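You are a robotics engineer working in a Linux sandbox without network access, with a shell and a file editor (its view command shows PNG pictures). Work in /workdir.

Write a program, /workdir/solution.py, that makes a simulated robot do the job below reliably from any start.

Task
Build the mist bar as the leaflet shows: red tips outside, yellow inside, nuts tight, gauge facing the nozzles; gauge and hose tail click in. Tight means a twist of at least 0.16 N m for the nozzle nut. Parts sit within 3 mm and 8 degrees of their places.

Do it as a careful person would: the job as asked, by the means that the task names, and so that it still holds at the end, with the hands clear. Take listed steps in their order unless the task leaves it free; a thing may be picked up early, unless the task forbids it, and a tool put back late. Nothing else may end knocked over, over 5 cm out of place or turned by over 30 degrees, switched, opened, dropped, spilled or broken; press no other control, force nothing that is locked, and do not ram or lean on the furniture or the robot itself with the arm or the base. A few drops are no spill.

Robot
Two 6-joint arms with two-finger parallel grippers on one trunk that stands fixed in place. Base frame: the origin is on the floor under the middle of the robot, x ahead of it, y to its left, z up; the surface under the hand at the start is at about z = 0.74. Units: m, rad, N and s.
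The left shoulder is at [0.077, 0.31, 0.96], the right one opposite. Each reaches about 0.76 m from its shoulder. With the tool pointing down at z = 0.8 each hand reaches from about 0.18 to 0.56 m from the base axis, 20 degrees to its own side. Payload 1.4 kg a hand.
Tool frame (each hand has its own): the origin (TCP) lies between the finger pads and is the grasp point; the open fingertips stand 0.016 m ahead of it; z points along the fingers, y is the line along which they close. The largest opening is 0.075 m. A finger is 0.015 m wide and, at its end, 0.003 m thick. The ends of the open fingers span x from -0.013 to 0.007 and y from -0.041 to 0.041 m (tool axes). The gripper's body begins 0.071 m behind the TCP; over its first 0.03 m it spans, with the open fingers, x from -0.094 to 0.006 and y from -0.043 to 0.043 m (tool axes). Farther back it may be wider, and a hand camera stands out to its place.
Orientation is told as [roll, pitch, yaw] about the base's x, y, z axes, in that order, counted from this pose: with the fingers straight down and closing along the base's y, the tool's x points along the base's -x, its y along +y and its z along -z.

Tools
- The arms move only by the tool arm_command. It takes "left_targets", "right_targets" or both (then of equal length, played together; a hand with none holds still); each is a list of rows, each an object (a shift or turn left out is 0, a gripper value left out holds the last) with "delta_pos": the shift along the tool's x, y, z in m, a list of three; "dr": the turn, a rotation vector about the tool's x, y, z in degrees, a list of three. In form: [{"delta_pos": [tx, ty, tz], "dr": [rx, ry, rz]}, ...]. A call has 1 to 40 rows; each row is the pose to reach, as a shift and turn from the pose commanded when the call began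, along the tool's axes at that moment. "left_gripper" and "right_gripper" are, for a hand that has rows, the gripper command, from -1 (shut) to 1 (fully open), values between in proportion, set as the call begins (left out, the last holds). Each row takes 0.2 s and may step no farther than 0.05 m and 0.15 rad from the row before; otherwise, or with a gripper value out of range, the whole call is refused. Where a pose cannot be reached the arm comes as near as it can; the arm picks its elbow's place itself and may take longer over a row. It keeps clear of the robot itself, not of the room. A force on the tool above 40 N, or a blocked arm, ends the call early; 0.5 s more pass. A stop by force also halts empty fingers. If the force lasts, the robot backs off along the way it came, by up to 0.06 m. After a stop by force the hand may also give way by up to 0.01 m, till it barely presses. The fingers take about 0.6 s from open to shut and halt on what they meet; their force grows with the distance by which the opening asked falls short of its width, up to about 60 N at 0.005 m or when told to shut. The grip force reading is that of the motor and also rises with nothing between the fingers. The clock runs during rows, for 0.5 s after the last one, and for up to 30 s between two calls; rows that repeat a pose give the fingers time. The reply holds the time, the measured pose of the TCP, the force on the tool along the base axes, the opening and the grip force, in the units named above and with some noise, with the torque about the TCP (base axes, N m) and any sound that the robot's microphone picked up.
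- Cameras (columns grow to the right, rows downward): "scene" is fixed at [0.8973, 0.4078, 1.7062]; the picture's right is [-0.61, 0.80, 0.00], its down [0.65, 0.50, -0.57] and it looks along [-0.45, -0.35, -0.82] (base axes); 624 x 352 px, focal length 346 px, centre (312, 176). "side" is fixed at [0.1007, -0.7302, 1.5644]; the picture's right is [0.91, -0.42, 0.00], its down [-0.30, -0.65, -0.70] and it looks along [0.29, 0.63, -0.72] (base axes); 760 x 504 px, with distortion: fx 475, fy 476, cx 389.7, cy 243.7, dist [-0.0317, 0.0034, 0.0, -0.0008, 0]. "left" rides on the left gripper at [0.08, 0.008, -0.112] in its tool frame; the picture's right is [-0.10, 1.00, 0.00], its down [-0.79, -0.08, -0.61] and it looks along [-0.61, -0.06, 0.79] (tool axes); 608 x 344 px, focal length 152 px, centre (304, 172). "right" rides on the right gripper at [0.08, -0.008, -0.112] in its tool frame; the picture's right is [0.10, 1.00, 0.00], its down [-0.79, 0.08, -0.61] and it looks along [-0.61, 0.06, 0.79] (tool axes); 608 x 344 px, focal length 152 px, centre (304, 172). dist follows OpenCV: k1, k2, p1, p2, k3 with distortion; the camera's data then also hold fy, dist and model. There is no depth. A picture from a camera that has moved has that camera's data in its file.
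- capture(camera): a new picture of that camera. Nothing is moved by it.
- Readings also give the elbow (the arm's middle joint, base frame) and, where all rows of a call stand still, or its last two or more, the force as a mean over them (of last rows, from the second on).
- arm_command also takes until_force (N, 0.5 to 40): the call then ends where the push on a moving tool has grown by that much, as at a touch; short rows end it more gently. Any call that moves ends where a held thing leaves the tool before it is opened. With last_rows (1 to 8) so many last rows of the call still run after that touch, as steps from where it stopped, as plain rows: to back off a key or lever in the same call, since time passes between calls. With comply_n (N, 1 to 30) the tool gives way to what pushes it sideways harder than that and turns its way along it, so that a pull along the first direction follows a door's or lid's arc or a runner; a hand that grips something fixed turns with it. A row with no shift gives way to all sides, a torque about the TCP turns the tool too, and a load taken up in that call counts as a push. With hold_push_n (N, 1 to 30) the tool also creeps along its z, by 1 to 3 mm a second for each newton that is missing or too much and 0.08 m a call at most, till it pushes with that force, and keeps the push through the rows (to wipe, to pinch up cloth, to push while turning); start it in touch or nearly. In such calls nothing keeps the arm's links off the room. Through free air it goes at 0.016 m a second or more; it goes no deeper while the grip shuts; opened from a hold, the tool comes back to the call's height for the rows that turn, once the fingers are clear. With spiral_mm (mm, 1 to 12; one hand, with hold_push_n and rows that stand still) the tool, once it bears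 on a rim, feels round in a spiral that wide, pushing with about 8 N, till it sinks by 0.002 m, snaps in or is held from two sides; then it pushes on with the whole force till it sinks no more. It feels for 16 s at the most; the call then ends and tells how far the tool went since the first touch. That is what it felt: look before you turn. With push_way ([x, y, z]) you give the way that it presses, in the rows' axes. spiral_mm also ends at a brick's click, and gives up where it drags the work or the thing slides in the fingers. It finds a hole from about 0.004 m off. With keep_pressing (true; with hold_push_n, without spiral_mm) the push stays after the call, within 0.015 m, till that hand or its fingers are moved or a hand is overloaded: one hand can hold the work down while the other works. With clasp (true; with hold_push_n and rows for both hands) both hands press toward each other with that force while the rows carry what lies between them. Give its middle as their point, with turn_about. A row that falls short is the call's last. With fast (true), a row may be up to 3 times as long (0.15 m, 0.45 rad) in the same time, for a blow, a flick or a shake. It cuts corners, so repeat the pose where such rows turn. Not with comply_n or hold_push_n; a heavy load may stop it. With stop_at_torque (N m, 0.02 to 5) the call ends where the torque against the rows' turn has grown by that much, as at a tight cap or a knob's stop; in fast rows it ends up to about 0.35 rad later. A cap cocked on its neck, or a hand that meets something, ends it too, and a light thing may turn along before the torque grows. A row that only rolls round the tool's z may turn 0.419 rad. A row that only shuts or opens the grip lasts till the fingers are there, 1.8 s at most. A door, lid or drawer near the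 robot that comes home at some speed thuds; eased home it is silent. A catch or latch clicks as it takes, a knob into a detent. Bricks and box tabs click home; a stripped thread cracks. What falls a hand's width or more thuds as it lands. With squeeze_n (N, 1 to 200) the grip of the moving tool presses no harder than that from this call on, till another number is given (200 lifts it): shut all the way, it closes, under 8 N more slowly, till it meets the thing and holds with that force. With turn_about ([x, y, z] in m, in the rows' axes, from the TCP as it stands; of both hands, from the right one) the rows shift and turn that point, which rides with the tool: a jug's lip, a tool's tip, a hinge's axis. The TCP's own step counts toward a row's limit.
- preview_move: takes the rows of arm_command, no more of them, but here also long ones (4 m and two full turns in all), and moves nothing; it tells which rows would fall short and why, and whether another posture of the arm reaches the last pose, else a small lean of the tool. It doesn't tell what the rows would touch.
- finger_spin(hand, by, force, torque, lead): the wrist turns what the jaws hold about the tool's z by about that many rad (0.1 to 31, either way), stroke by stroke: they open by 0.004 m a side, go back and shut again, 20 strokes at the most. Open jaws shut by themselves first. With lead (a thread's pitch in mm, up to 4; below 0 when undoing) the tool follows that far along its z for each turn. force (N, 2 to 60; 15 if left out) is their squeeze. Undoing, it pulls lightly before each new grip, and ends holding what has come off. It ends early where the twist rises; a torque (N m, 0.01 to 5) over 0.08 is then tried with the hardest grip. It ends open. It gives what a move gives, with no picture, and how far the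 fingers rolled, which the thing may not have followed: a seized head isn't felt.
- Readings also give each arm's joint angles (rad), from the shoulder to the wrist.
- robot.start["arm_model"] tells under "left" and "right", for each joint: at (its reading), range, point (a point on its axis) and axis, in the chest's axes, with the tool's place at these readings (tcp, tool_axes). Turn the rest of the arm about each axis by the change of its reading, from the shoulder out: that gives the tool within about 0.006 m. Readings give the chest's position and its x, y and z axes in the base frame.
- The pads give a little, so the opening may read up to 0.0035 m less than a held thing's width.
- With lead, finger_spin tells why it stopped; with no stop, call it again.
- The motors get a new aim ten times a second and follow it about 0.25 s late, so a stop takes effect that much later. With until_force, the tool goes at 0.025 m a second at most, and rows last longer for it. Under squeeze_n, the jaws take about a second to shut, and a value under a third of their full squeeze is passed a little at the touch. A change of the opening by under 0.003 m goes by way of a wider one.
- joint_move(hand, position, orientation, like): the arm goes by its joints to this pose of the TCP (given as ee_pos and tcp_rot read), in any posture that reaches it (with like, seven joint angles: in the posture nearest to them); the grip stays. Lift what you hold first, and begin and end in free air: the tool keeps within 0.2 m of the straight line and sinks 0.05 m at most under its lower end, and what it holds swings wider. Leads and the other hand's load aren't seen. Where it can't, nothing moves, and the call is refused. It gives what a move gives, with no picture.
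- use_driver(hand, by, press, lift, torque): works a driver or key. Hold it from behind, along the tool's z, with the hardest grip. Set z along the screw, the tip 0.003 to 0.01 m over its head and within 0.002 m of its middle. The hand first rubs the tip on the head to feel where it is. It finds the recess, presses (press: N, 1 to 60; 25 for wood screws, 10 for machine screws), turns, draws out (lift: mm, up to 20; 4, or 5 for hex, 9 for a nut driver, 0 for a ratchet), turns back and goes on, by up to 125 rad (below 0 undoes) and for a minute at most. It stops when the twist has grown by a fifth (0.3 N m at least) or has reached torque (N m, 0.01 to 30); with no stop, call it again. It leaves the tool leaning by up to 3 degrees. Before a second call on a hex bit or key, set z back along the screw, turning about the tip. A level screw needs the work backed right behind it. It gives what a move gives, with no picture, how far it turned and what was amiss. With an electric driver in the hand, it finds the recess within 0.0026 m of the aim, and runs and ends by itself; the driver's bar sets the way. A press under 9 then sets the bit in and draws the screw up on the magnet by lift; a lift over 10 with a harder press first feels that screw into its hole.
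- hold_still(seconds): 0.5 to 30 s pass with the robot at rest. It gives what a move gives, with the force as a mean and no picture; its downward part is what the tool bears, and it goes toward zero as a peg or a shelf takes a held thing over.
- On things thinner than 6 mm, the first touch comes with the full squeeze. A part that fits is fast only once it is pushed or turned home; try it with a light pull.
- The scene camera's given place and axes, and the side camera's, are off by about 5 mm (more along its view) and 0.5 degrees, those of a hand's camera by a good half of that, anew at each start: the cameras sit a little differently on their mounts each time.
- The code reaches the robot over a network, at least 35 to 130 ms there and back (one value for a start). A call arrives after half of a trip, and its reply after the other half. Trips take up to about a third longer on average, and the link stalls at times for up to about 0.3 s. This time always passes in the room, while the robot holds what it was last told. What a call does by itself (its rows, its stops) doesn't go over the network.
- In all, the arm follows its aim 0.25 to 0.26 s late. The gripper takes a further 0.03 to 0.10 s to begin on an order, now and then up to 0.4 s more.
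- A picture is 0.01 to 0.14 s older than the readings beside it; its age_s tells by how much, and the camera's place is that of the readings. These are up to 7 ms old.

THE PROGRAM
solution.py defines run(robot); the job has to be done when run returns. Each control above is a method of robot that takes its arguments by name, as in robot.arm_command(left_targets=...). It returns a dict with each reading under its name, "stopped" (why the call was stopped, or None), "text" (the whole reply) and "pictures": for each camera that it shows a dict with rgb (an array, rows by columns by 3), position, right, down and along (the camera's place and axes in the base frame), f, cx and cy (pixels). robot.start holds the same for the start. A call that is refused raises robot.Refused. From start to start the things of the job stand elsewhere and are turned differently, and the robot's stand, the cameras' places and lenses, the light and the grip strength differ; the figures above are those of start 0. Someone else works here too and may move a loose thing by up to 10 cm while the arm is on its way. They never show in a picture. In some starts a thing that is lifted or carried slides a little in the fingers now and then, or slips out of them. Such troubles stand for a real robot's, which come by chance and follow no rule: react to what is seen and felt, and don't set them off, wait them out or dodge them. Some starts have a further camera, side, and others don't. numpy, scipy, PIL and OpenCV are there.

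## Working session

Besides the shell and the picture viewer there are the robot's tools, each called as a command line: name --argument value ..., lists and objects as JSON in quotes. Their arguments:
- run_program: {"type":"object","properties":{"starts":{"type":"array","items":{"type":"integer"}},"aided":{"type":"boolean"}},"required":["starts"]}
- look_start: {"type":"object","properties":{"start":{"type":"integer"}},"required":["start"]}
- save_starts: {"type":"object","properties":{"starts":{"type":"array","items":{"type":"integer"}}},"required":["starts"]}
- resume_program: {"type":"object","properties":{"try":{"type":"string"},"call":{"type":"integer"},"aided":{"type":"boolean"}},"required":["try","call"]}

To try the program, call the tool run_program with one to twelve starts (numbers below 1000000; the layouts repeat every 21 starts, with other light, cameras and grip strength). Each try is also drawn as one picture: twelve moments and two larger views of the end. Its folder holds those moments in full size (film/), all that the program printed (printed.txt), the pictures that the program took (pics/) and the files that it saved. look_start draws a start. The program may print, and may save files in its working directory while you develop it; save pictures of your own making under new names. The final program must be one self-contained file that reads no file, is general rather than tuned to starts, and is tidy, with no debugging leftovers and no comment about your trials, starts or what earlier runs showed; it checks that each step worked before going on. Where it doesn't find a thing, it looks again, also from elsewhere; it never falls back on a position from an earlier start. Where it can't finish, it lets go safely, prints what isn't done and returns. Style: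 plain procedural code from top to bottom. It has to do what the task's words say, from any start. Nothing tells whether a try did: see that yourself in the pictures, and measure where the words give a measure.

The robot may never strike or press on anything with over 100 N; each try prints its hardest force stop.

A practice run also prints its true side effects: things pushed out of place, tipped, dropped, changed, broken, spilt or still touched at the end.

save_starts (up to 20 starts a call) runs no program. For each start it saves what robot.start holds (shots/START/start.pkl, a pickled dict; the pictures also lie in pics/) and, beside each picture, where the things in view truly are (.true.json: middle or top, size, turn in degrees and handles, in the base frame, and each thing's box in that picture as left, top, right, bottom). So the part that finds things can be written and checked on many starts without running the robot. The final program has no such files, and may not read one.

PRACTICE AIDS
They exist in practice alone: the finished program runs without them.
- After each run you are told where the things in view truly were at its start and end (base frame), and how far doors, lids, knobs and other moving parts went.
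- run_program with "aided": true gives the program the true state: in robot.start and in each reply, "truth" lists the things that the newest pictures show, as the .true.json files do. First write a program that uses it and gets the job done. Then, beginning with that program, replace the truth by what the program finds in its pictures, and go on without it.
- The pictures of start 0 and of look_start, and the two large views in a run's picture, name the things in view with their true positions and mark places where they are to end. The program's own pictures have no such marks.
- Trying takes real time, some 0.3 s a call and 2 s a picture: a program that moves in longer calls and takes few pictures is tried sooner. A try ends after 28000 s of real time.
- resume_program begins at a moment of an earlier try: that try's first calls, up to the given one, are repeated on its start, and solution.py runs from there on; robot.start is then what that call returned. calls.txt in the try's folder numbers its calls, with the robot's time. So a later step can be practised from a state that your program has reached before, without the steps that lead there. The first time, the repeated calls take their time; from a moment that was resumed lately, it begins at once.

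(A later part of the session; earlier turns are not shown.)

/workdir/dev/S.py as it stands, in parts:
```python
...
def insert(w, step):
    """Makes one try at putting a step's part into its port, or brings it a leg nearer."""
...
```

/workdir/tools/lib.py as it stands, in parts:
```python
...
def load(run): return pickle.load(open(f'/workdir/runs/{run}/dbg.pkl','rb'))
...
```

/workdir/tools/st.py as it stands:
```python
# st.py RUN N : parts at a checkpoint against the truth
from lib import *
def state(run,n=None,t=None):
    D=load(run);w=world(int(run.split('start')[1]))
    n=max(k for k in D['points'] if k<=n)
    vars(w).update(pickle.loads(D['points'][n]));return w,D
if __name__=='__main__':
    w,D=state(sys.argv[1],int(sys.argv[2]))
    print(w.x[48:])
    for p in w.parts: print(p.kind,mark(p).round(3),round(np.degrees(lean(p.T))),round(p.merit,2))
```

```bash
cd /workdir && cat src/d_calib.py src/f_survey.py
```

```text
# ---------------------------------------------------------------- calibration
# One Kalman filter holds, for each arm, its joint offsets, base pose and camera mount;
# the mounts of the fixed cameras; and the manifold's place and turn on the table.

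SLOT = {"left": slice(0, 18), "right": slice(18, 36), "scene": slice(36, 42),
        "side": slice(42, 48), "manifold": slice(48, 51)}
ARM_DOUBT = np.array([10, 25, 10, 55, 55, 55, 14, 10, 6, 6, 20, 1, 2, 2, 4, 5, 5, 5]) / 1e3
CAMERA_DOUBT = np.repeat([.008, .01], 3)
PLACE_DOUBT = np.array([.2, .2, 1])
SHAKE = np.repeat([.0007, .004], 3)                 # of a hand camera, from view to view
FINGERTIP = np.array([(5, 0, 16), (5, 1.8, 16), (-4, 0, 16), (7, 6.5, -4), (-19, 0, -4)]) / 1e3


def tool_pose(x, hand, q):
    error = x[..., SLOT[hand]]
    return about(BASE[hand], shift(error[..., 6:12])) @ forward(hand, q + error[..., :6])


def joints_for(w, hand, T):
    error = w.x[SLOT[hand]]
    return inverse(hand, about(BASE[hand], inv(shift(error[6:12]))) @ T) - error[:6]


def tool(w, hand):
    return tool_pose(w.x, hand, w.arm[hand].q)


def camera_pose(x, view):
    T = tool_pose(x, view.camera, view.q) @ view.mount if view.camera in HANDS else view.told
    return T @ shift(x[..., SLOT[view.camera]][..., -6:])


def manifold_pose(x):
    place = x[..., SLOT["manifold"]]
    return frame(place * [1, 1, 0] + [0, 0, TABLE]) @ turn("z", place[..., 2])


def blobs(view, colour):
    mask = (np.minimum(view.maps[colour], view.free) > 32).astype(np.uint8)
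    _, _, stats, middles = cv2.connectedComponentsWithStats(
        cv2.morphologyEx(mask, cv2.MORPH_CLOSE, np.ones((3, 3))))
    return middles[1:][stats[1:, cv2.CC_STAT_AREA] >= 4]


def on_level(view, uv, z):
    d = rays(view, uv)
    return view.pose[:3, 3] + d * (z - view.pose[2, 3]) / np.minimum(d[..., 2:], -1e-3)


def landmarks(w):
    """The places and colours of the six ports as they look now, in the manifold's frame."""
    capped = [round(seat[0, 3] * 1e3) for kind, seat in w.fitted.values() if kind == "nut"]
    places = [(x, -21, 75 if x in capped else 55) for x in NOZZLES] + [(-58, 47, 55), (58, 47, 60)]
    return np.array(places) / 1e3, ["black" if x in capped else "yellow" for x in NOZZLES] + ["yellow", "blue"]


def spot_manifold(view, places, colours):
    """Rough poses of the manifold, from the pattern of its ports."""
    uv = [blobs(view, colour) for colour in colours]
    spots = [on_level(view, u, TABLE + z) @ [1, 1j, 0] for u, z in zip(uv, places[:, 2])]
    marks, guesses = places @ [1, 1j, 0], []
    if not all(map(len, spots)):
        return []
    for i, j in itertools.combinations(range(6), 2):
        gain = (spots[j] - spots[i][:, None]) / (marks[j] - marks[i])
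        for a, b in np.argwhere(np.abs(np.abs(gain) - 1.05) < .35):
            misses = [np.abs(spots[k] - spots[i][a] - gain[a, b] * (marks[k] - marks[i]))
                      for k in range(6)]
            trust = np.exp(-(np.array([m.min() for m in misses]) / .01) ** 2)
            if trust.sum() > 3.6:
                guesses.append((trust, np.array([u[m.argmin()] for u, m in zip(uv, misses)]),
                                spots[i][a] - gain[a, b] * marks[i], np.angle(gain[a, b])))
    poses = []
    for trust, seen, middle, yaw in sorted(guesses, key=lambda g: -g[0].sum())[:20]:
        T, d = frame([middle.real, middle.imag, TABLE]) @ turn("z", yaw), np.zeros(6)
        prior = np.linalg.inv(spread(.1, .1, .02, .06, .06, .3))
        for _ in range(4):
            near = inv(view.pose) @ T @ shift(d + 1e-6 * np.eye(7, 6))
            e = ((pixels(view, apply_all(near, places)) - seen) * trust[:, None]).reshape(7, -1)
            J = (e[:6] - e[6]).T * 1e6
            d -= np.linalg.solve(J.T @ J + prior, J.T @ e[6] + prior @ d)
        if all(np.abs(T @ shift(d) - other).max() > .1 for other in poses):
            poses.append(T @ shift(d))
    return poses[:3]


def true_colours(view, solids, others=()):
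    """Along rays that meet coloured solids, how well the view shows the colour that is due."""
    points = np.vstack([(corners([s]) + s.T[:3, 3]) / 2 for s in solids if s.colour])
    points, eye = points[in_sight(view, points)], view.pose[:3, 3]
    first = entry([*solids, *others], eye, points - eye).argmin(0)
    due = np.array([s.colour or "" for s in solids] + [""] * len(others))[first]
    uv = pixels(view, apply(inv(view.pose), points))
    return np.concatenate([sample(shown, uv[due == colour]) for colour, shown in view.maps.items()])


def expectation(w, x, view):
    """The manifold's pose in a view, its Jacobian in the filter's state, and its covariance."""
    states = x + 1e-6 * np.eye(len(x) + 1, len(x))
    seen = inv(camera_pose(states, view)) @ manifold_pose(states)
    H = unshift(inv(seen[-1]) @ seen[:-1]).T * 1e6
    shake = H[:, SLOT[view.camera]][:, -6:] * SHAKE
    return seen[-1], H, H @ w.P @ H.T + shake @ shake.T


def calibrate(w, view, search=False):
    """Measures the manifold in a view, if it can be made out there, and updates the filter."""
    view.pose, view.manifold, view.clarity, best = camera_pose(w.x, view), None, 0, Record(score=0)
    state, place, believed = w.x.copy(), SLOT["manifold"], manifold_pose(w.x)
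    w.P[place, place] += spread(.0003, .0003, .001)
    doubt, (places, colours) = expectation(w, state, view)[2], landmarks(w)
    tries = [(believed, doubt, 3), (believed, doubt + spread(.005, .005, 0, 0, 0, .05), 5)]
    if search:
        tries += [(T, spread([.01] * 3, [.05] * 3), 3) for T in spot_manifold(view, places, colours)]
    for T, prior, width in tries:
        if in_sight(view, apply(T, places)).sum() < 3:
            continue
        found = fit([view], MANIFOLD, T, prior, (width, .6 * width, 1.2, .7), placed(T, fitted_solids(w)))
        shown = true_colours(view, placed(found.T, MANIFOLD + fitted_solids(w)))
        step = unshift(inv(believed) @ found.T)
        moved, impossible = (step @ np.linalg.solve(doubt + 3 * found.doubt + slack, step) > 60
                             for slack in (0, spread(9, 9, .001, .002, .002, .15)))
        log("     try", "%.2f" % found.score, found.count, "%.2f" % (shown.sum() / (len(shown) + 20)), (step * 1e3).round(1), moved, impossible) if DBG.verbose else 0  #D
        if (found.score > max(.38 if moved else .3, best.score + .025) and not impossible
                and shown.sum() > .33 * (len(shown) + 20)):
            best, found.moved = found, moved
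    if not best.score:
        log("   cal", view.camera, "none")  #D
        return
    step = unshift(inv(believed) @ best.T)  #D
    log("   cal", view.camera, "%.2f" % best.score, best.count, (step * 1e3).round(1), "MOVED" * int(best.moved), "chi %.0f" % (step @ np.linalg.solve(doubt, step)))  #D
    if best.moved:
        state[place] = *best.T[:2, 3], yaw_of(best.T)
        w.P[place], w.P[:, place] = 0, 0
        w.P[place, place] = spread(PLACE_DOUBT)
    w.x, seen = state, inv(view.pose) @ best.T
    for _ in range(3):
        expected, H, doubt = expectation(w, w.x, view)
        gain = w.P @ H.T @ np.linalg.inv(doubt + 3 * best.doubt)
        w.x = state + gain @ (unshift(inv(expected) @ seen) + H @ (w.x - state))
    w.P -= gain @ H @ w.P
    w.P = (w.P + w.P.T) / 2
    view.pose = camera_pose(w.x, view)
    view.manifold, view.on_manifold = view.pose @ seen, inv(seen)
    view.clarity = best.score * in_sight(view, apply(view.manifold, places)).mean()


def calibrate_fingers(w, views):
    """Tells the filter where a hand camera sees its own fingertips, in the mean of its views."""
    view, hand, steps = views[0], views[0].camera, np.arange(-200, 200) / 10
    states = w.x + 1e-6 * np.eye(len(w.x) + 1, len(w.x))
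    from_tool = inv(view.mount @ shift(states[:, SLOT[hand]][:, -6:]))
    due = pixels(view, apply_all(from_tool, FINGERTIP[:1]))[:, 0]
    light = sample(np.mean([v.tones[..., 0] for v in views], 0, np.float32),
                   due[-1] + np.stack(np.meshgrid(steps, steps), -1), cv2.INTER_CUBIC)
    shape = np.ones_like(light)
    for side in (-1, 1):
        uv = pixels(view, apply(from_tool[-1], (FINGERTIP + [0, w.arm[hand].gap / 2, 0]) * [1, side, 1]))
        cv2.fillConvexPoly(shape, cv2.convexHull(np.round((uv - due[-1]) * 10 + 200).astype(np.int32)), 0)
    _, score, _, corner = cv2.minMaxLoc(cv2.matchTemplate(
        light, cv2.GaussianBlur(shape, (0, 0), 8)[160:270, 90:310], cv2.TM_CCOEFF_NORMED))
    log("   fingers", hand, round(score, 2), np.array(corner) / 10 - [9, 16])  #D
    if score > .75:
        H = (due[:-1] - due[-1]).T * 1e6
        gain = w.P @ H.T @ np.linalg.inv(H @ w.P @ H.T + spread(.1, .1))
        w.x = w.x + gain @ (np.array(corner) / 10 - [9, 16])
        w.P -= gain @ H @ w.P


def fitted_solids(w):
    """The parts that are in their ports, in the manifold's frame."""
    return [s for kind, seat in w.fitted.values() for s in placed(seat, KINDS[kind].body)]


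# ---------------------------------------------------------------- finding things

CELL = .004
GRID = np.stack(np.meshgrid(np.arange(.1, 1, CELL), np.arange(-.85, .85, CELL), [TABLE]), -1)[:, :, 0]
ON_TABLE = spread(.008, .008, .001, .003, .003, .04)


def from_above(views, colours, height):
    """For each colour, the share of the views that show it at a height over each cell."""
    points, total, votes = GRID + [0, 0, height], 200., dict.fromkeys(colours, 0.)
    for view in views:
        seen = apply(inv(view.pose), points)
        uv, weight = pixels(view, seen), in_sight(view, points) * view.K[0, 0] / norm(seen)
        total = total + weight
        for colour in colours:
            votes[colour] = votes[colour] + weight * sample(view.maps[colour], uv)
    return {colour: (vote / total).astype(np.float32) for colour, vote in votes.items()}


def peaks(score, apart, least, most):
    """Cells of a map that are the best within a distance, the best first."""
    score, found = score.copy(), []
    while score.max() > least and len(found) < most:
        found.append(np.unravel_index(score.argmax(), score.shape))
        score[norm(GRID - GRID[found[-1]]) < apart] = -np.inf
    return found


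def footprints(wood, patches, yaws, least):
    """Poses at which patches (weight, x0, x1, y0, y1) of bare and covered table fit best."""
    span = np.arange(-70, 71) * CELL
    across, along = np.meshgrid(span, span)
    scores = []
    for yaw in yaws:
        x, y = across * np.cos(yaw) + along * np.sin(yaw), along * np.cos(yaw) - across * np.sin(yaw)
        masks = [(x > x0) & (x < x1) & (y > y0) & (y < y1) for _, x0, x1, y0, y1 in patches]
        kernel = sum(patch[0] * mask / mask.sum() for patch, mask in zip(patches, masks))
        scores.append(cv2.filter2D(wood, -1, kernel, borderType=cv2.BORDER_CONSTANT))
    best = np.argmax(scores, 0)
    return [frame(GRID[cell]) @ turn("z", yaws[best[cell]])
            for cell in peaks(np.max(scores, 0), .08, least, 6)]


def find_furniture(w, views):
    """Finds the table's outline, the leaflet, and the two boards with their holders."""
    wood = from_above(views, ["wood"], .004)["wood"]
    _, labels, stats, _ = cv2.connectedComponentsWithStats((wood > .6).astype(np.uint8))
    bare = labels == 1 + stats[1:, cv2.CC_STAT_AREA].argmax()
    hull = cv2.convexHull(cv2.findNonZero(bare.astype(np.uint8)))
    top = cv2.fillConvexPoly(np.zeros(bare.shape, np.uint8), hull, 1)
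    w.table = cv2.distanceTransform(top, cv2.DIST_L2, 5) * CELL     # distance from its edge

    patches = [(1, -.21, .21, -.02, 0), (-1.6, -.21, .21, 0, .03),
               (.3, -.23, -.21, 0, .02), (.3, .21, .23, 0, .02)]
    leaflets = [fit(views, LEAFLET, T, 2 * ON_TABLE, (5, 3, 2, 1.2))
                for T in footprints(wood, patches, np.radians(np.arange(-160, -20, 2.5)), .4)]
    w.leaflet = placed(max(leaflets, key=lambda f: f.score).T, LEAFLET) if leaflets else []

    w.furniture, w.boards = list(w.leaflet), []
    patches = [(-1, -.13, .13, -.13, .13)]
    for a, b in ((.13, .15), (-.15, -.13)):
        patches += [(.25, a, b, -.13, .13), (.25, -.13, .13, a, b)]
    boards = [fit(views, BOARD, T, ON_TABLE, (3, 2, 1.2))
              for T in footprints(wood, patches, np.radians(np.arange(0, 90, 3)), .3)]
    for board in sorted(boards, key=lambda b: -b.score):
        middle = board.T[:3, 3]
        if (board.score > .35 and all(distance(s, middle) > .09 for s in w.boards)
                and all(distance(s, middle + [0, 0, .17]) > .1 for s in w.leaflet)):
            options = [(fit(views, BOARD + rings, T, ON_TABLE / 9, (1,)), rings)
                       for T in board.T @ turn("z", np.arange(4) * np.pi / 2) for rings in HOLDERS]
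            board, rings = max(options, key=lambda o: (o[0].score - .2) * o[0].count)
            flat = frame([*board.T[:2, 3], TABLE]) @ turn("z", yaw_of(board.T))
            w.boards += placed(flat, BOARD)
            w.furniture += placed(flat, BOARD + rings)
    log("furniture", len(w.leaflet), len(w.boards), len(w.furniture))  #D


def surface(w, point):
    on_board = any(distance(s, np.array([*point[:2], TABLE + .004])) < 0 for s in w.boards)
    return TABLE + .008 * on_board


def underside(kind, T):
    return min(T[2, 3], corners(placed(T, KINDS[kind].body))[:, 2].min())


def resting(w, kind, point, yaw, tipped=0):
    """Pose of a part, tipped by so many degrees, that rests with its mark over a point."""
    axis = "y" if tipped == ON_RIM else "x"
    T = turn("z", yaw) @ turn(axis, np.radians(tipped)) @ up(-KINDS[kind].mark)
    return frame([*point[:2], surface(w, point) - underside(kind, T)]) @ T


def mark(part):
    return apply(part.T, [0, 0, KINDS[part.kind].mark])


def window(view, point, radius):
    """Pixels of a round patch about a point, and their distance from it in radii."""
    seen = apply(inv(view.pose), point)
    u = np.cross(seen, [0, 1, 0])
    axes = np.array([u, np.cross(seen, u)])
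    steps = np.stack(np.meshgrid(*[np.linspace(-1, 1, 41)] * 2), -1).reshape(-1, 2)
    steps = steps[norm(steps) <= 1]
    patch = seen + radius * steps @ (axes / norm(axes)[:, None])
    usable = in_sight(view, apply(view.pose, patch))
    return pixels(view, patch)[usable], norm(steps)[usable]


def colour_middle(views, colour, point):
    """Triangulates the middle of the patch of a colour that lies near a point."""
    for radius in (.026, .02, .02):
        A, b = np.eye(3) * .02, point * .02
        for view in views:
            uv, off = window(view, point, radius)
            weight = sample(view.maps[colour], uv) * (1 - off ** 4)
            if weight.sum() > 20:
                d = rays(view, weight @ uv / weight.sum())
                across = np.eye(3) - np.outer(d, d) / (d @ d)
                A, b = A + across, b + across @ view.pose[:3, 3]
        point = np.linalg.solve(A, b)
    return point


def overlap(views, kind, T, others):
    """How well the colour that a part would show at T matches the views, from 0 to 1."""
    spec, shares = KINDS[kind], []
    solids = placed(T, spec.body)
    for view in views:
        uv, _ = window(view, apply(T, [0, 0, spec.mark]), .024 if kind == "nut" else .02)
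        if len(uv):
            depth = entry(solids + others, view.pose[:3, 3], rays(view, uv))
            first = np.where(np.isfinite(depth.min(0)), depth.argmin(0), -1)
            due = np.isin(first, [i for i, s in enumerate(solids) if s.colour == spec.colour])
            shown = sample(view.maps[spec.colour], uv)
            shares.append((2 * shown[due].sum(), due.sum() + shown[due | (first < 0)].sum()))
    both, either = np.sum(shares + [(0, 30)], 0)
    return both / either


def screens(w, views, point, without=None):
    """The solids that may hide something at a point from the views."""
    sight = np.vstack([np.linspace(point, view.pose[:3, 3], 30) for view in views])
    return [s for s in obstacles(w, without) if distance(s, sight).min() < .025]


def locate(w, kind, views, point, without=None):
    """Finds how a part near a point stands, leans or lies."""
    spec, others = KINDS[kind], screens(w, views, point, without)
    point, yaws = colour_middle(views, spec.colour, point), np.arange(12) * np.pi / 6
    perched = min(distance(s, point) for s in placed(manifold_pose(w.x), MANIFOLD)) < .03
    ways = [(yaw, 0, .02, 0) for yaw in yaws[:6 if kind == "gauge" else 1]]
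    ways += [(yaw, spec.lying, .06, .04) for yaw in yaws]
    if kind == "gauge":
        ways += [(yaw, ON_RIM, .1, .06) for yaw in yaws]
    else:
        ways += [(0, 180, .02, .06)] + [(yaw, 40, .3, .07) for yaw in yaws[::2]]
    results = []
    for yaw, tipped, wobble, unlikely in ways:
        T = resting(w, kind, point, yaw, tipped)
        start = up(point[2] - apply(T, [0, 0, spec.mark])[2]) @ T
        doubt = doubt_at(inv(start) @ frame(point), .005, .005, .005, wobble, wobble, .25)
        found = fit(views, spec.body, start if perched else T, doubt, (3, 1.8, 1), others, start)
        found.kind, found.overlap = kind, overlap(views, kind, found.T, others)
        afloat = underside(kind, found.T) - surface(w, point)
        afloat = min(afloat, 0) if perched else afloat
        found.merit = found.score + found.overlap - unlikely - min(.2, 1500 * afloat ** 2)
        found.upright = tipped == 0 and not perched
        results.append(found)
    return max(results, key=lambda found: found.merit)


def troubles(w, part):
    """The failed tries at a part where it now is."""
    return [t for t in w.troubles if t.kind == part.kind and norm(t.place - mark(part)) < .02]


def credit(w, part):
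    """How far a find is believed; the manifold's shadows and brass mimic parts."""
    x, y, _ = apply(inv(manifold_pose(w.x)), mark(part))
    return (part.merit + (part.kind == "hose tail") - .15 * len(troubles(w, part))
            - .5 * (abs(x) < .12 and -.04 < y < .065))


def find_parts(w, views, wanted):
    """Finds the loose parts; wanted lists the kind of each."""
    manifold, masked = placed(manifold_pose(w.x), MANIFOLD + fitted_solids(w)), []
    for view in views:
        free = np.ones_like(view.free)
        for solid in w.leaflet + [s for s in manifold if s.round or s.colour]:
            blot(view, free, apply(inv(view.pose), corners([solid])))
        masked.append(within(view, view.free * cv2.erode(free, np.ones((3, 3)))))
    colours, heights = sorted({KINDS[kind].colour for kind in wanted}), np.arange(.008, .06, .009)
    layers, found, w.parts = [from_above(masked, colours, h) for h in heights], [], []
    for colour in colours:
        blur, tried = 2 if colour == "black" else 1, []
        votes = np.array([cv2.GaussianBlur(layer[colour], (0, 0), blur) for layer in layers])
        for cell in peaks(votes.max(0) * (w.table > 0), .02, .08, 50):
            point = GRID[cell] + [0, 0, heights[votes.argmax(0)[cell]]]
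            seen = [(view, apply(inv(view.pose), [point])) for view in masked if in_sight(view, [point])]
            seen.sort(key=lambda s: -s[0].K[0, 0] / norm(s[1][0])
                      * (.2 + sample(s[0].maps[colour], pixels(*s))[0]))
            best = [view for view, _ in seen[:4]]
            point = colour_middle(best, colour, point)
            if len(best) > 1 and len(tried) < 14 and all(norm(point - p) > .012 for p in tried):
                tried.append(point)
                found += [locate(w, kind, best, point) for kind in sorted(set(wanted))
                          if KINDS[kind].colour == colour]
    DBG.found = found  #D
    for part in sorted(found, key=lambda p: -credit(w, p)):
        taken = manifold + [s for p in w.parts for s in placed(p.T, KINDS[p.kind].body)]
        alike = [p for p in w.parts if p.kind == part.kind]
        if (part.merit > .7 and len(alike) < wanted.count(part.kind)
                and min(distance(s, mark(part)) for s in taken) > .003
                and all(norm(mark(part) - mark(p)) > .017 for p in alike)):
            w.parts.append(part)
```

```bash
cd /workdir && cat src/c_see.py; CAL=zzz tools/g 031_start113 2975 3000 "." ; CAL=zzz tools/g 031_start44 1985 2040 "." "twist"
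```

```text
# ---------------------------------------------------------------- pictures

OPPONENT = np.array([[.33, .33, .33], [1.5, -1.5, 0], [.75, .75, -1.5]], np.float32)


def ramp(x, zero, one):
    return np.clip((x - zero) / (one - zero), 0, 1)


def colour_maps(rgb):
    """How well each pixel agrees with each colour, from 0 to 1."""
    log = np.log(rgb + 8)
    a, b = log[..., 0] - log[..., 1], log[..., 1] - log[..., 2]
    wood = (a + b > .33) & (np.abs(a - .23) < .14) & (np.abs(b - .3) < .14)
    if wood.mean() > .05:                           # the table top gives the white balance
        a, b = a - np.median(a[wood]) + .23, b - np.median(b[wood]) + .3
    light = rgb.max(-1)
    around = cv2.medianBlur(cv2.resize(light, None, fx=.25, fy=.25).astype(np.uint8), 21)
    shade = light / (cv2.resize(around, light.shape[::-1]) + np.float32(5))
    return {"green": ramp(a, -.12, -.38) * ramp(b, 0, .12),
            "red": ramp(a, .5, .85) * ramp(b - a, .1, -.2),
            "yellow": ramp(b, .55, .85) * ramp(a, -.15, 0) * ramp(b - a, .05, .25),
            "blue": ramp(b, -.15, -.4) * ramp(a, .05, -.1),
            "black": ramp(shade, .62, .42) * ramp(np.abs(a) + np.abs(b), .65, .4),
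            "wood": ramp(a + b, .32, .42) * ramp(a, .5, .4) * ramp(b, .6, .5)}


def develop(camera, picture):
    """A view: a camera's data, and its picture's tones, colour maps and usable pixels in 64ths."""
    K = np.array([[picture["f"], 0, picture["cx"] - .5],
                  [0, picture.get("fy", picture["f"]), picture["cy"] - .5], [0, 0, 1]])
    rgb = np.ascontiguousarray(picture["rgb"])
    if picture.get("dist") is not None:
        rgb = cv2.undistort(rgb, K, np.array(picture["dist"], float))
    smooth = cv2.GaussianBlur(rgb.astype(np.float32), (0, 0), .6)
    U, _, V = np.linalg.svd(np.array([picture[k] for k in ("right", "down", "along")]).T)
    return Record(camera=camera, K=K, told=frame(picture["position"], U @ V),
                  rgb=rgb,  #D
                  tones=np.int16(smooth @ OPPONENT.T * 64), free=np.full(rgb.shape[:2], 64, np.uint8),
                  maps={colour: np.uint8(m * 64) for colour, m in colour_maps(smooth).items()})


def pixels(view, points):
    """Pixel positions of points that are given in the camera's frame."""
    return points @ view.K[:2].T / np.maximum(points[..., 2:], 1e-3)


def rays(view, uv):
    return np.concatenate([uv, np.ones_like(uv[..., :1])], -1) @ (
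        view.pose[:3, :3] @ np.linalg.inv(view.K)).T


def sample(image, uv, method=cv2.INTER_LINEAR):
    if not uv.size:
        return np.zeros(uv.shape[:-1] + image.shape[2:])
    flat = uv.reshape(len(uv), -1, 2).astype(np.float32)
    values = cv2.remap(image, flat, None, method, borderMode=cv2.BORDER_REPLICATE)
    return values.reshape(uv.shape[:-1] + image.shape[2:]) / np.float32(64)


def in_sight(view, points):
    """Which points, given in the world, fall on usable pixels."""
    seen = apply(inv(view.pose), points)
    uv = pixels(view, seen)
    inside = (uv > 2).all(-1) & (uv < np.array(view.free.shape[::-1]) - 3).all(-1)
    return inside & (seen[..., 2] > .015) & (sample(view.free, uv) > .5)


def within(view, mask):
    """The same view with other usable pixels."""
    return Record(**{**vars(view), "free": mask})


def blot(view, mask, points):
    """Clears the outline of points, given in the camera's frame, from a mask."""
    ahead, behind = points[points[:, 2] > .02], points[points[:, 2] <= .02]
    cuts = [a + (b - a) * (a[2] - .02) / (a[2] - b[2]) for a in ahead for b in behind]
    if len(ahead):
        uv = np.round(pixels(view, np.vstack([ahead] + cuts))).astype(np.int32)
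        cv2.fillConvexPoly(mask, cv2.convexHull(uv), 0)


def evenly(count):
    n = max(1, round(count))
    return (np.arange(n) + .5) / n * 2 - 1


@functools.cache
def solid_edges(half, bores, step):
    """Samples of a solid's edges: place, direction, and the normals of the two faces there."""
    rows, axes = [], np.eye(3)
    if bores is None:
        for i, sj, sk in itertools.product(range(3), (-1, 1), (-1, 1)):
            u, v = sj * axes[i - 1], sk * axes[i - 2]
            rows += [((u + v + s * axes[i]) * half, axes[i], u, v) for s in evenly(1.4 * half[i] / step)]
    for end, bore in zip((axes[2], -axes[2]), bores or ()):
        for radius in (half[0], bore / 1e3) if bore else half[:1]:
            for a in evenly(max(10, 2 * np.pi * radius / step)) * np.pi:
                out = np.array([np.cos(a), np.sin(a), 0])
                rows.append((radius * out + end * half, np.cross(end, out), end,
                             out if radius == half[0] else end))
    return np.array(rows)


def outline(view, solids, others):
    """Visible edge points of solids: places, pixels, outward normals and inner colours."""
    eye, to_camera, rows = view.pose[:3, 3], inv(view.pose), []
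    for solid in solids:
        middle, R, h = solid.T[:3, 3], solid.T[:3, :3], solid.half
        pixel = (middle - eye) @ view.pose[:3, 2] / view.K[0, 0]
        step = round(max(min(2 * pixel, .008), .0016, h.max() / 30), 3)
        edges, e = solid_edges(tuple(h), solid.bores, step), (eye - middle) @ R
        faces = (((e - edges[:, :1]) * edges[:, 2:]).sum(2) > 0).sum(1)
        p, d, rim = edges[faces > 0, 0], edges[faces > 0, 1], faces[faces > 0] == 1
        if solid.round:
            aside = np.arccos(h[0] / max(np.hypot(e[0], e[1]), h[0]))
            limbs = [(h[0] * np.cos(a), h[0] * np.sin(a), h[2] * s) for s in evenly(2 * h[2] / step)
                     for a in np.arctan2(e[1], e[0]) + np.array([-aside, aside])]
            p, d = np.vstack([p, limbs]), np.vstack([d, [(0, 0, 1)] * len(limbs)])
            rim = np.append(rim, [True] * len(limbs))
        rows.append((p @ R.T + middle, d @ R.T, p @ R.T, np.where(rim, solid.colour or "any", "")))
    p, d, out, colour = (np.concatenate(column) for column in zip(*rows))
    keep = in_sight(view, p) & (entry(solids + others, eye, p - eye) > 1).all(0)
    uv, ahead, outer = pixels(view, apply(to_camera, np.stack([p, p + 1e-4 * d, p + .01 * out])))
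    normal = (ahead - uv)[:, ::-1] * [1, -1]
    normal *= (np.sign(((outer - uv) * normal).sum(1) + 1e-15) / (norm(normal) + 1e-12))[:, None]
    return p[keep], uv[keep], normal[keep], colour[keep]


def edge_evidence(view, uv, normal, colour, reach):
    """Offsets and strengths of the picture's edges along each normal."""
    s = np.arange(-np.ceil(reach) - 1.5, np.ceil(reach) + 1.6, .5)
    line = uv[:, None] + s[:, None] * normal[:, None]
    tones = sample(view.tones, line, cv2.INTER_CUBIC)
    slope = norm(tones[:, 3:-1] - tones[:, 1:-3])
    a, b, c = slope[:, :-2], slope[:, 1:-1], slope[:, 2:]
    peak = (b > a) & (b >= c)
    strength = peak * b * b / (b * b + 64)
    for name in set(colour) & set(view.maps):
        inside = sample(view.maps[name], line[colour == name])
        strength[colour == name] *= np.clip(1.5 * inside[:, :-6], .15, 1)
    return s[3:-3] + peak * .25 * (a - c) / np.minimum(a - 2 * b + c, -1e-6), strength


def fit(views, body, T, doubt, widths, others=(), start=None):
    """Moves a body from the pose T, of covariance doubt, onto the edges in the views.

    widths are the matching tolerances in pixels, from coarse to fine.  A seventh unknown
    is how far blur swells the silhouette.  score tells what share of it found an edge."""
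    prior, stiffness = T, np.diag([0] * 6 + [8.])
    stiffness[:6, :6] = np.linalg.inv(doubt)
    T, d = T if start is None else start, np.zeros(7)
    for width in widths:
        rows = []
        for view in views:
            p, uv, normal, colour = outline(view, placed(T, body), list(others))
            if len(p):
                to_camera = inv(view.pose)
                c = apply(to_camera, p)
                g = np.c_[normal, -(normal * c[:, :2]).sum(1) / c[:, 2]] * view.K[0, 0] / c[:, 2:]
                g = g @ (to_camera @ T)[:3, :3]
                rows.append((np.c_[g, np.cross(apply(inv(T), p), g), colour != ""],
                             *edge_evidence(view, uv, normal, colour, 2.5 * width)))
        if not rows:
            return Record(T=prior, doubt=doubt, score=0, count=0)
        J, offset, strength = (np.concatenate(column) for column in zip(*rows))
        d[:6], pull = 0, stiffness[:, :6] @ unshift(inv(prior) @ T)
        for _ in range(6):
            match = strength * np.exp(-.5 * ((offset - (J @ d)[:, None]) / width) ** 2)
            total = match.sum(1)
            weight = 1 / (total + .25) / max(width, 1) ** 2
            left = np.linalg.inv(J.T * (weight * total) @ J + stiffness)
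            d = left @ (J.T @ (weight * (match * offset).sum(1)) - pull)
        T = T @ shift(d[:6])
    return Record(T=T, doubt=left[:6, :6], score=match.max(1).mean(), count=len(J))


2978 cal left none
2978 refine gauge 0.67 0.81 [0. 0.1 -0.2]
2978 refine gauge 0.61 0.81 [-0.5 -0.7 0.]
2978 take 0 [-1.8 0.3 -39.5] err [-2.2 -0.9 0.6] tilt 0 yaw 90.0
2981 cal left none
2981 refine gauge 0.52 0.80 [1.1 0.1 -0.2]
2981 take 1 [0.3 0.3 -0.] err [-1.2 -0.9 0.4] tilt 0 yaw 90.0
2986 gap 0.0219 0.0216 [-0.3 0.2 56.7]
2989 cal left none
2989 held 0.48 0.47 0.81 [-0.5 0.4 -0. -0.9] [-0.5 0.3 -0.1 -9.2] 0.0214 err [-0.3 -0.1 0.5] tilt 1 yaw 90.0
2989 bring cost inf
2989 bring cost 0.3
2993 cal left none
2993 held 0.34 0.34 0.15 [2.8 0.2 -0.2 -0.2] [3. 0.2 -0.5 -33.7] 0.0212 err [-2.3 -3.8 22.3] tilt 4 yaw 90.0
2993 bring cost 0.3
2998 lower -3.0 20.1
1986 turned 1099 True
1990 stroke right 41 20 risk 0
1999 cal right none
2006 cal right 0.54 505 [2. 0.6 -1.1 -0.7 -6.1 -5.2] chi 6
2006 stroke right 41 20 risk 0
2014 cal right none
2021 cal right 0.56 486 [-0.2 0.2 0.1 2.5 0.1 -4.1] chi 2
2032 cal right 0.55 239 [0.9 -1.7 -1.4 -4.3 -3.2 1.3] chi 4
2032 stroke right 41 20 risk 0
2039 cal right none
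```

```bash
cd /workdir && cat tools/fv.py; cat > /tmp/t.py <<'E'
import sys; sys.path.insert(0,'/workdir/tools')
from st import *
ims=[]
for run,ts in (('031_start113',(2989,2993)),('031_start44',(1999,2006))):
    D=load(run)
    for t in ts:
        v=min(D['views'],key=lambda v:abs(v['clock']-t))
        ims.append(cv2.imread(v['file'] if os.path.exists(v['file']) else '/workdir/runs/%s/views/%d.png'%(run,v['index']))[...,::-1])
cv2.imwrite('v/a.png',np.vstack([np.hstack(ims[:2]),np.hstack(ims[2:])]))
E
python /tmp/t.py; tools/g 031_start113 2998 3040 "."
```

```text
# fv.py RUN:index ... : crops round the pinch point, by view index or t<clock>
from lib import *
R=int(os.environ.get('R',42));size=int(os.environ.get('SIZE',300));ims=[];cache={}
for a in sys.argv[1:]:
    run,i=a.split(':');run=run.replace('/','_start');D=cache.setdefault(run,cache.get(run) or load(run));V=D['views']
    i=int(np.argmin([abs(v['clock']-float(i[1:])) for v in V])) if i[0]=='t' else int(i)
    d=V[i];v=thaw(d);T=tool_pose(v.x,v.camera,v.q);u=pixels(v,apply(inv(v.pose)@T,[0,0,PINCH])).astype(int)
    box=(max(0,u[0]-R),max(0,u[1]-R),min(608,u[0]+R),min(344,u[1]+R))
    ims.append(draw(v,MANIFOLD[:1],size,dots=False,text='%s %d %d'%(run[-3:],i,d['clock']),box=box))
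if os.path.exists('v/a.png'): os.remove('v/a.png')
mont(ims,'v/a.png',int(os.environ.get('COLS',4)))
2998 lower -3.0 20.1
3003 set down err [54.9 99.3 28.5] tilt 90 yaw -96.0
3003 STEP 13 gauge put_in call 1463
3003 route gauge left tilt 62 cost 0.3 5.6 slant 0.0 side 2 
3014 locate gauge 0.09 0.10 0.00 0 err [50.7 95.3 26.4] tilt 90 yaw -96.0
3023 locate gauge 0.08 0.09 0.00 0 err [57.7 102.4 26.5] tilt 90 yaw -96.0
3023 GONE gauge [0.276 -0.042 0.766] False
```

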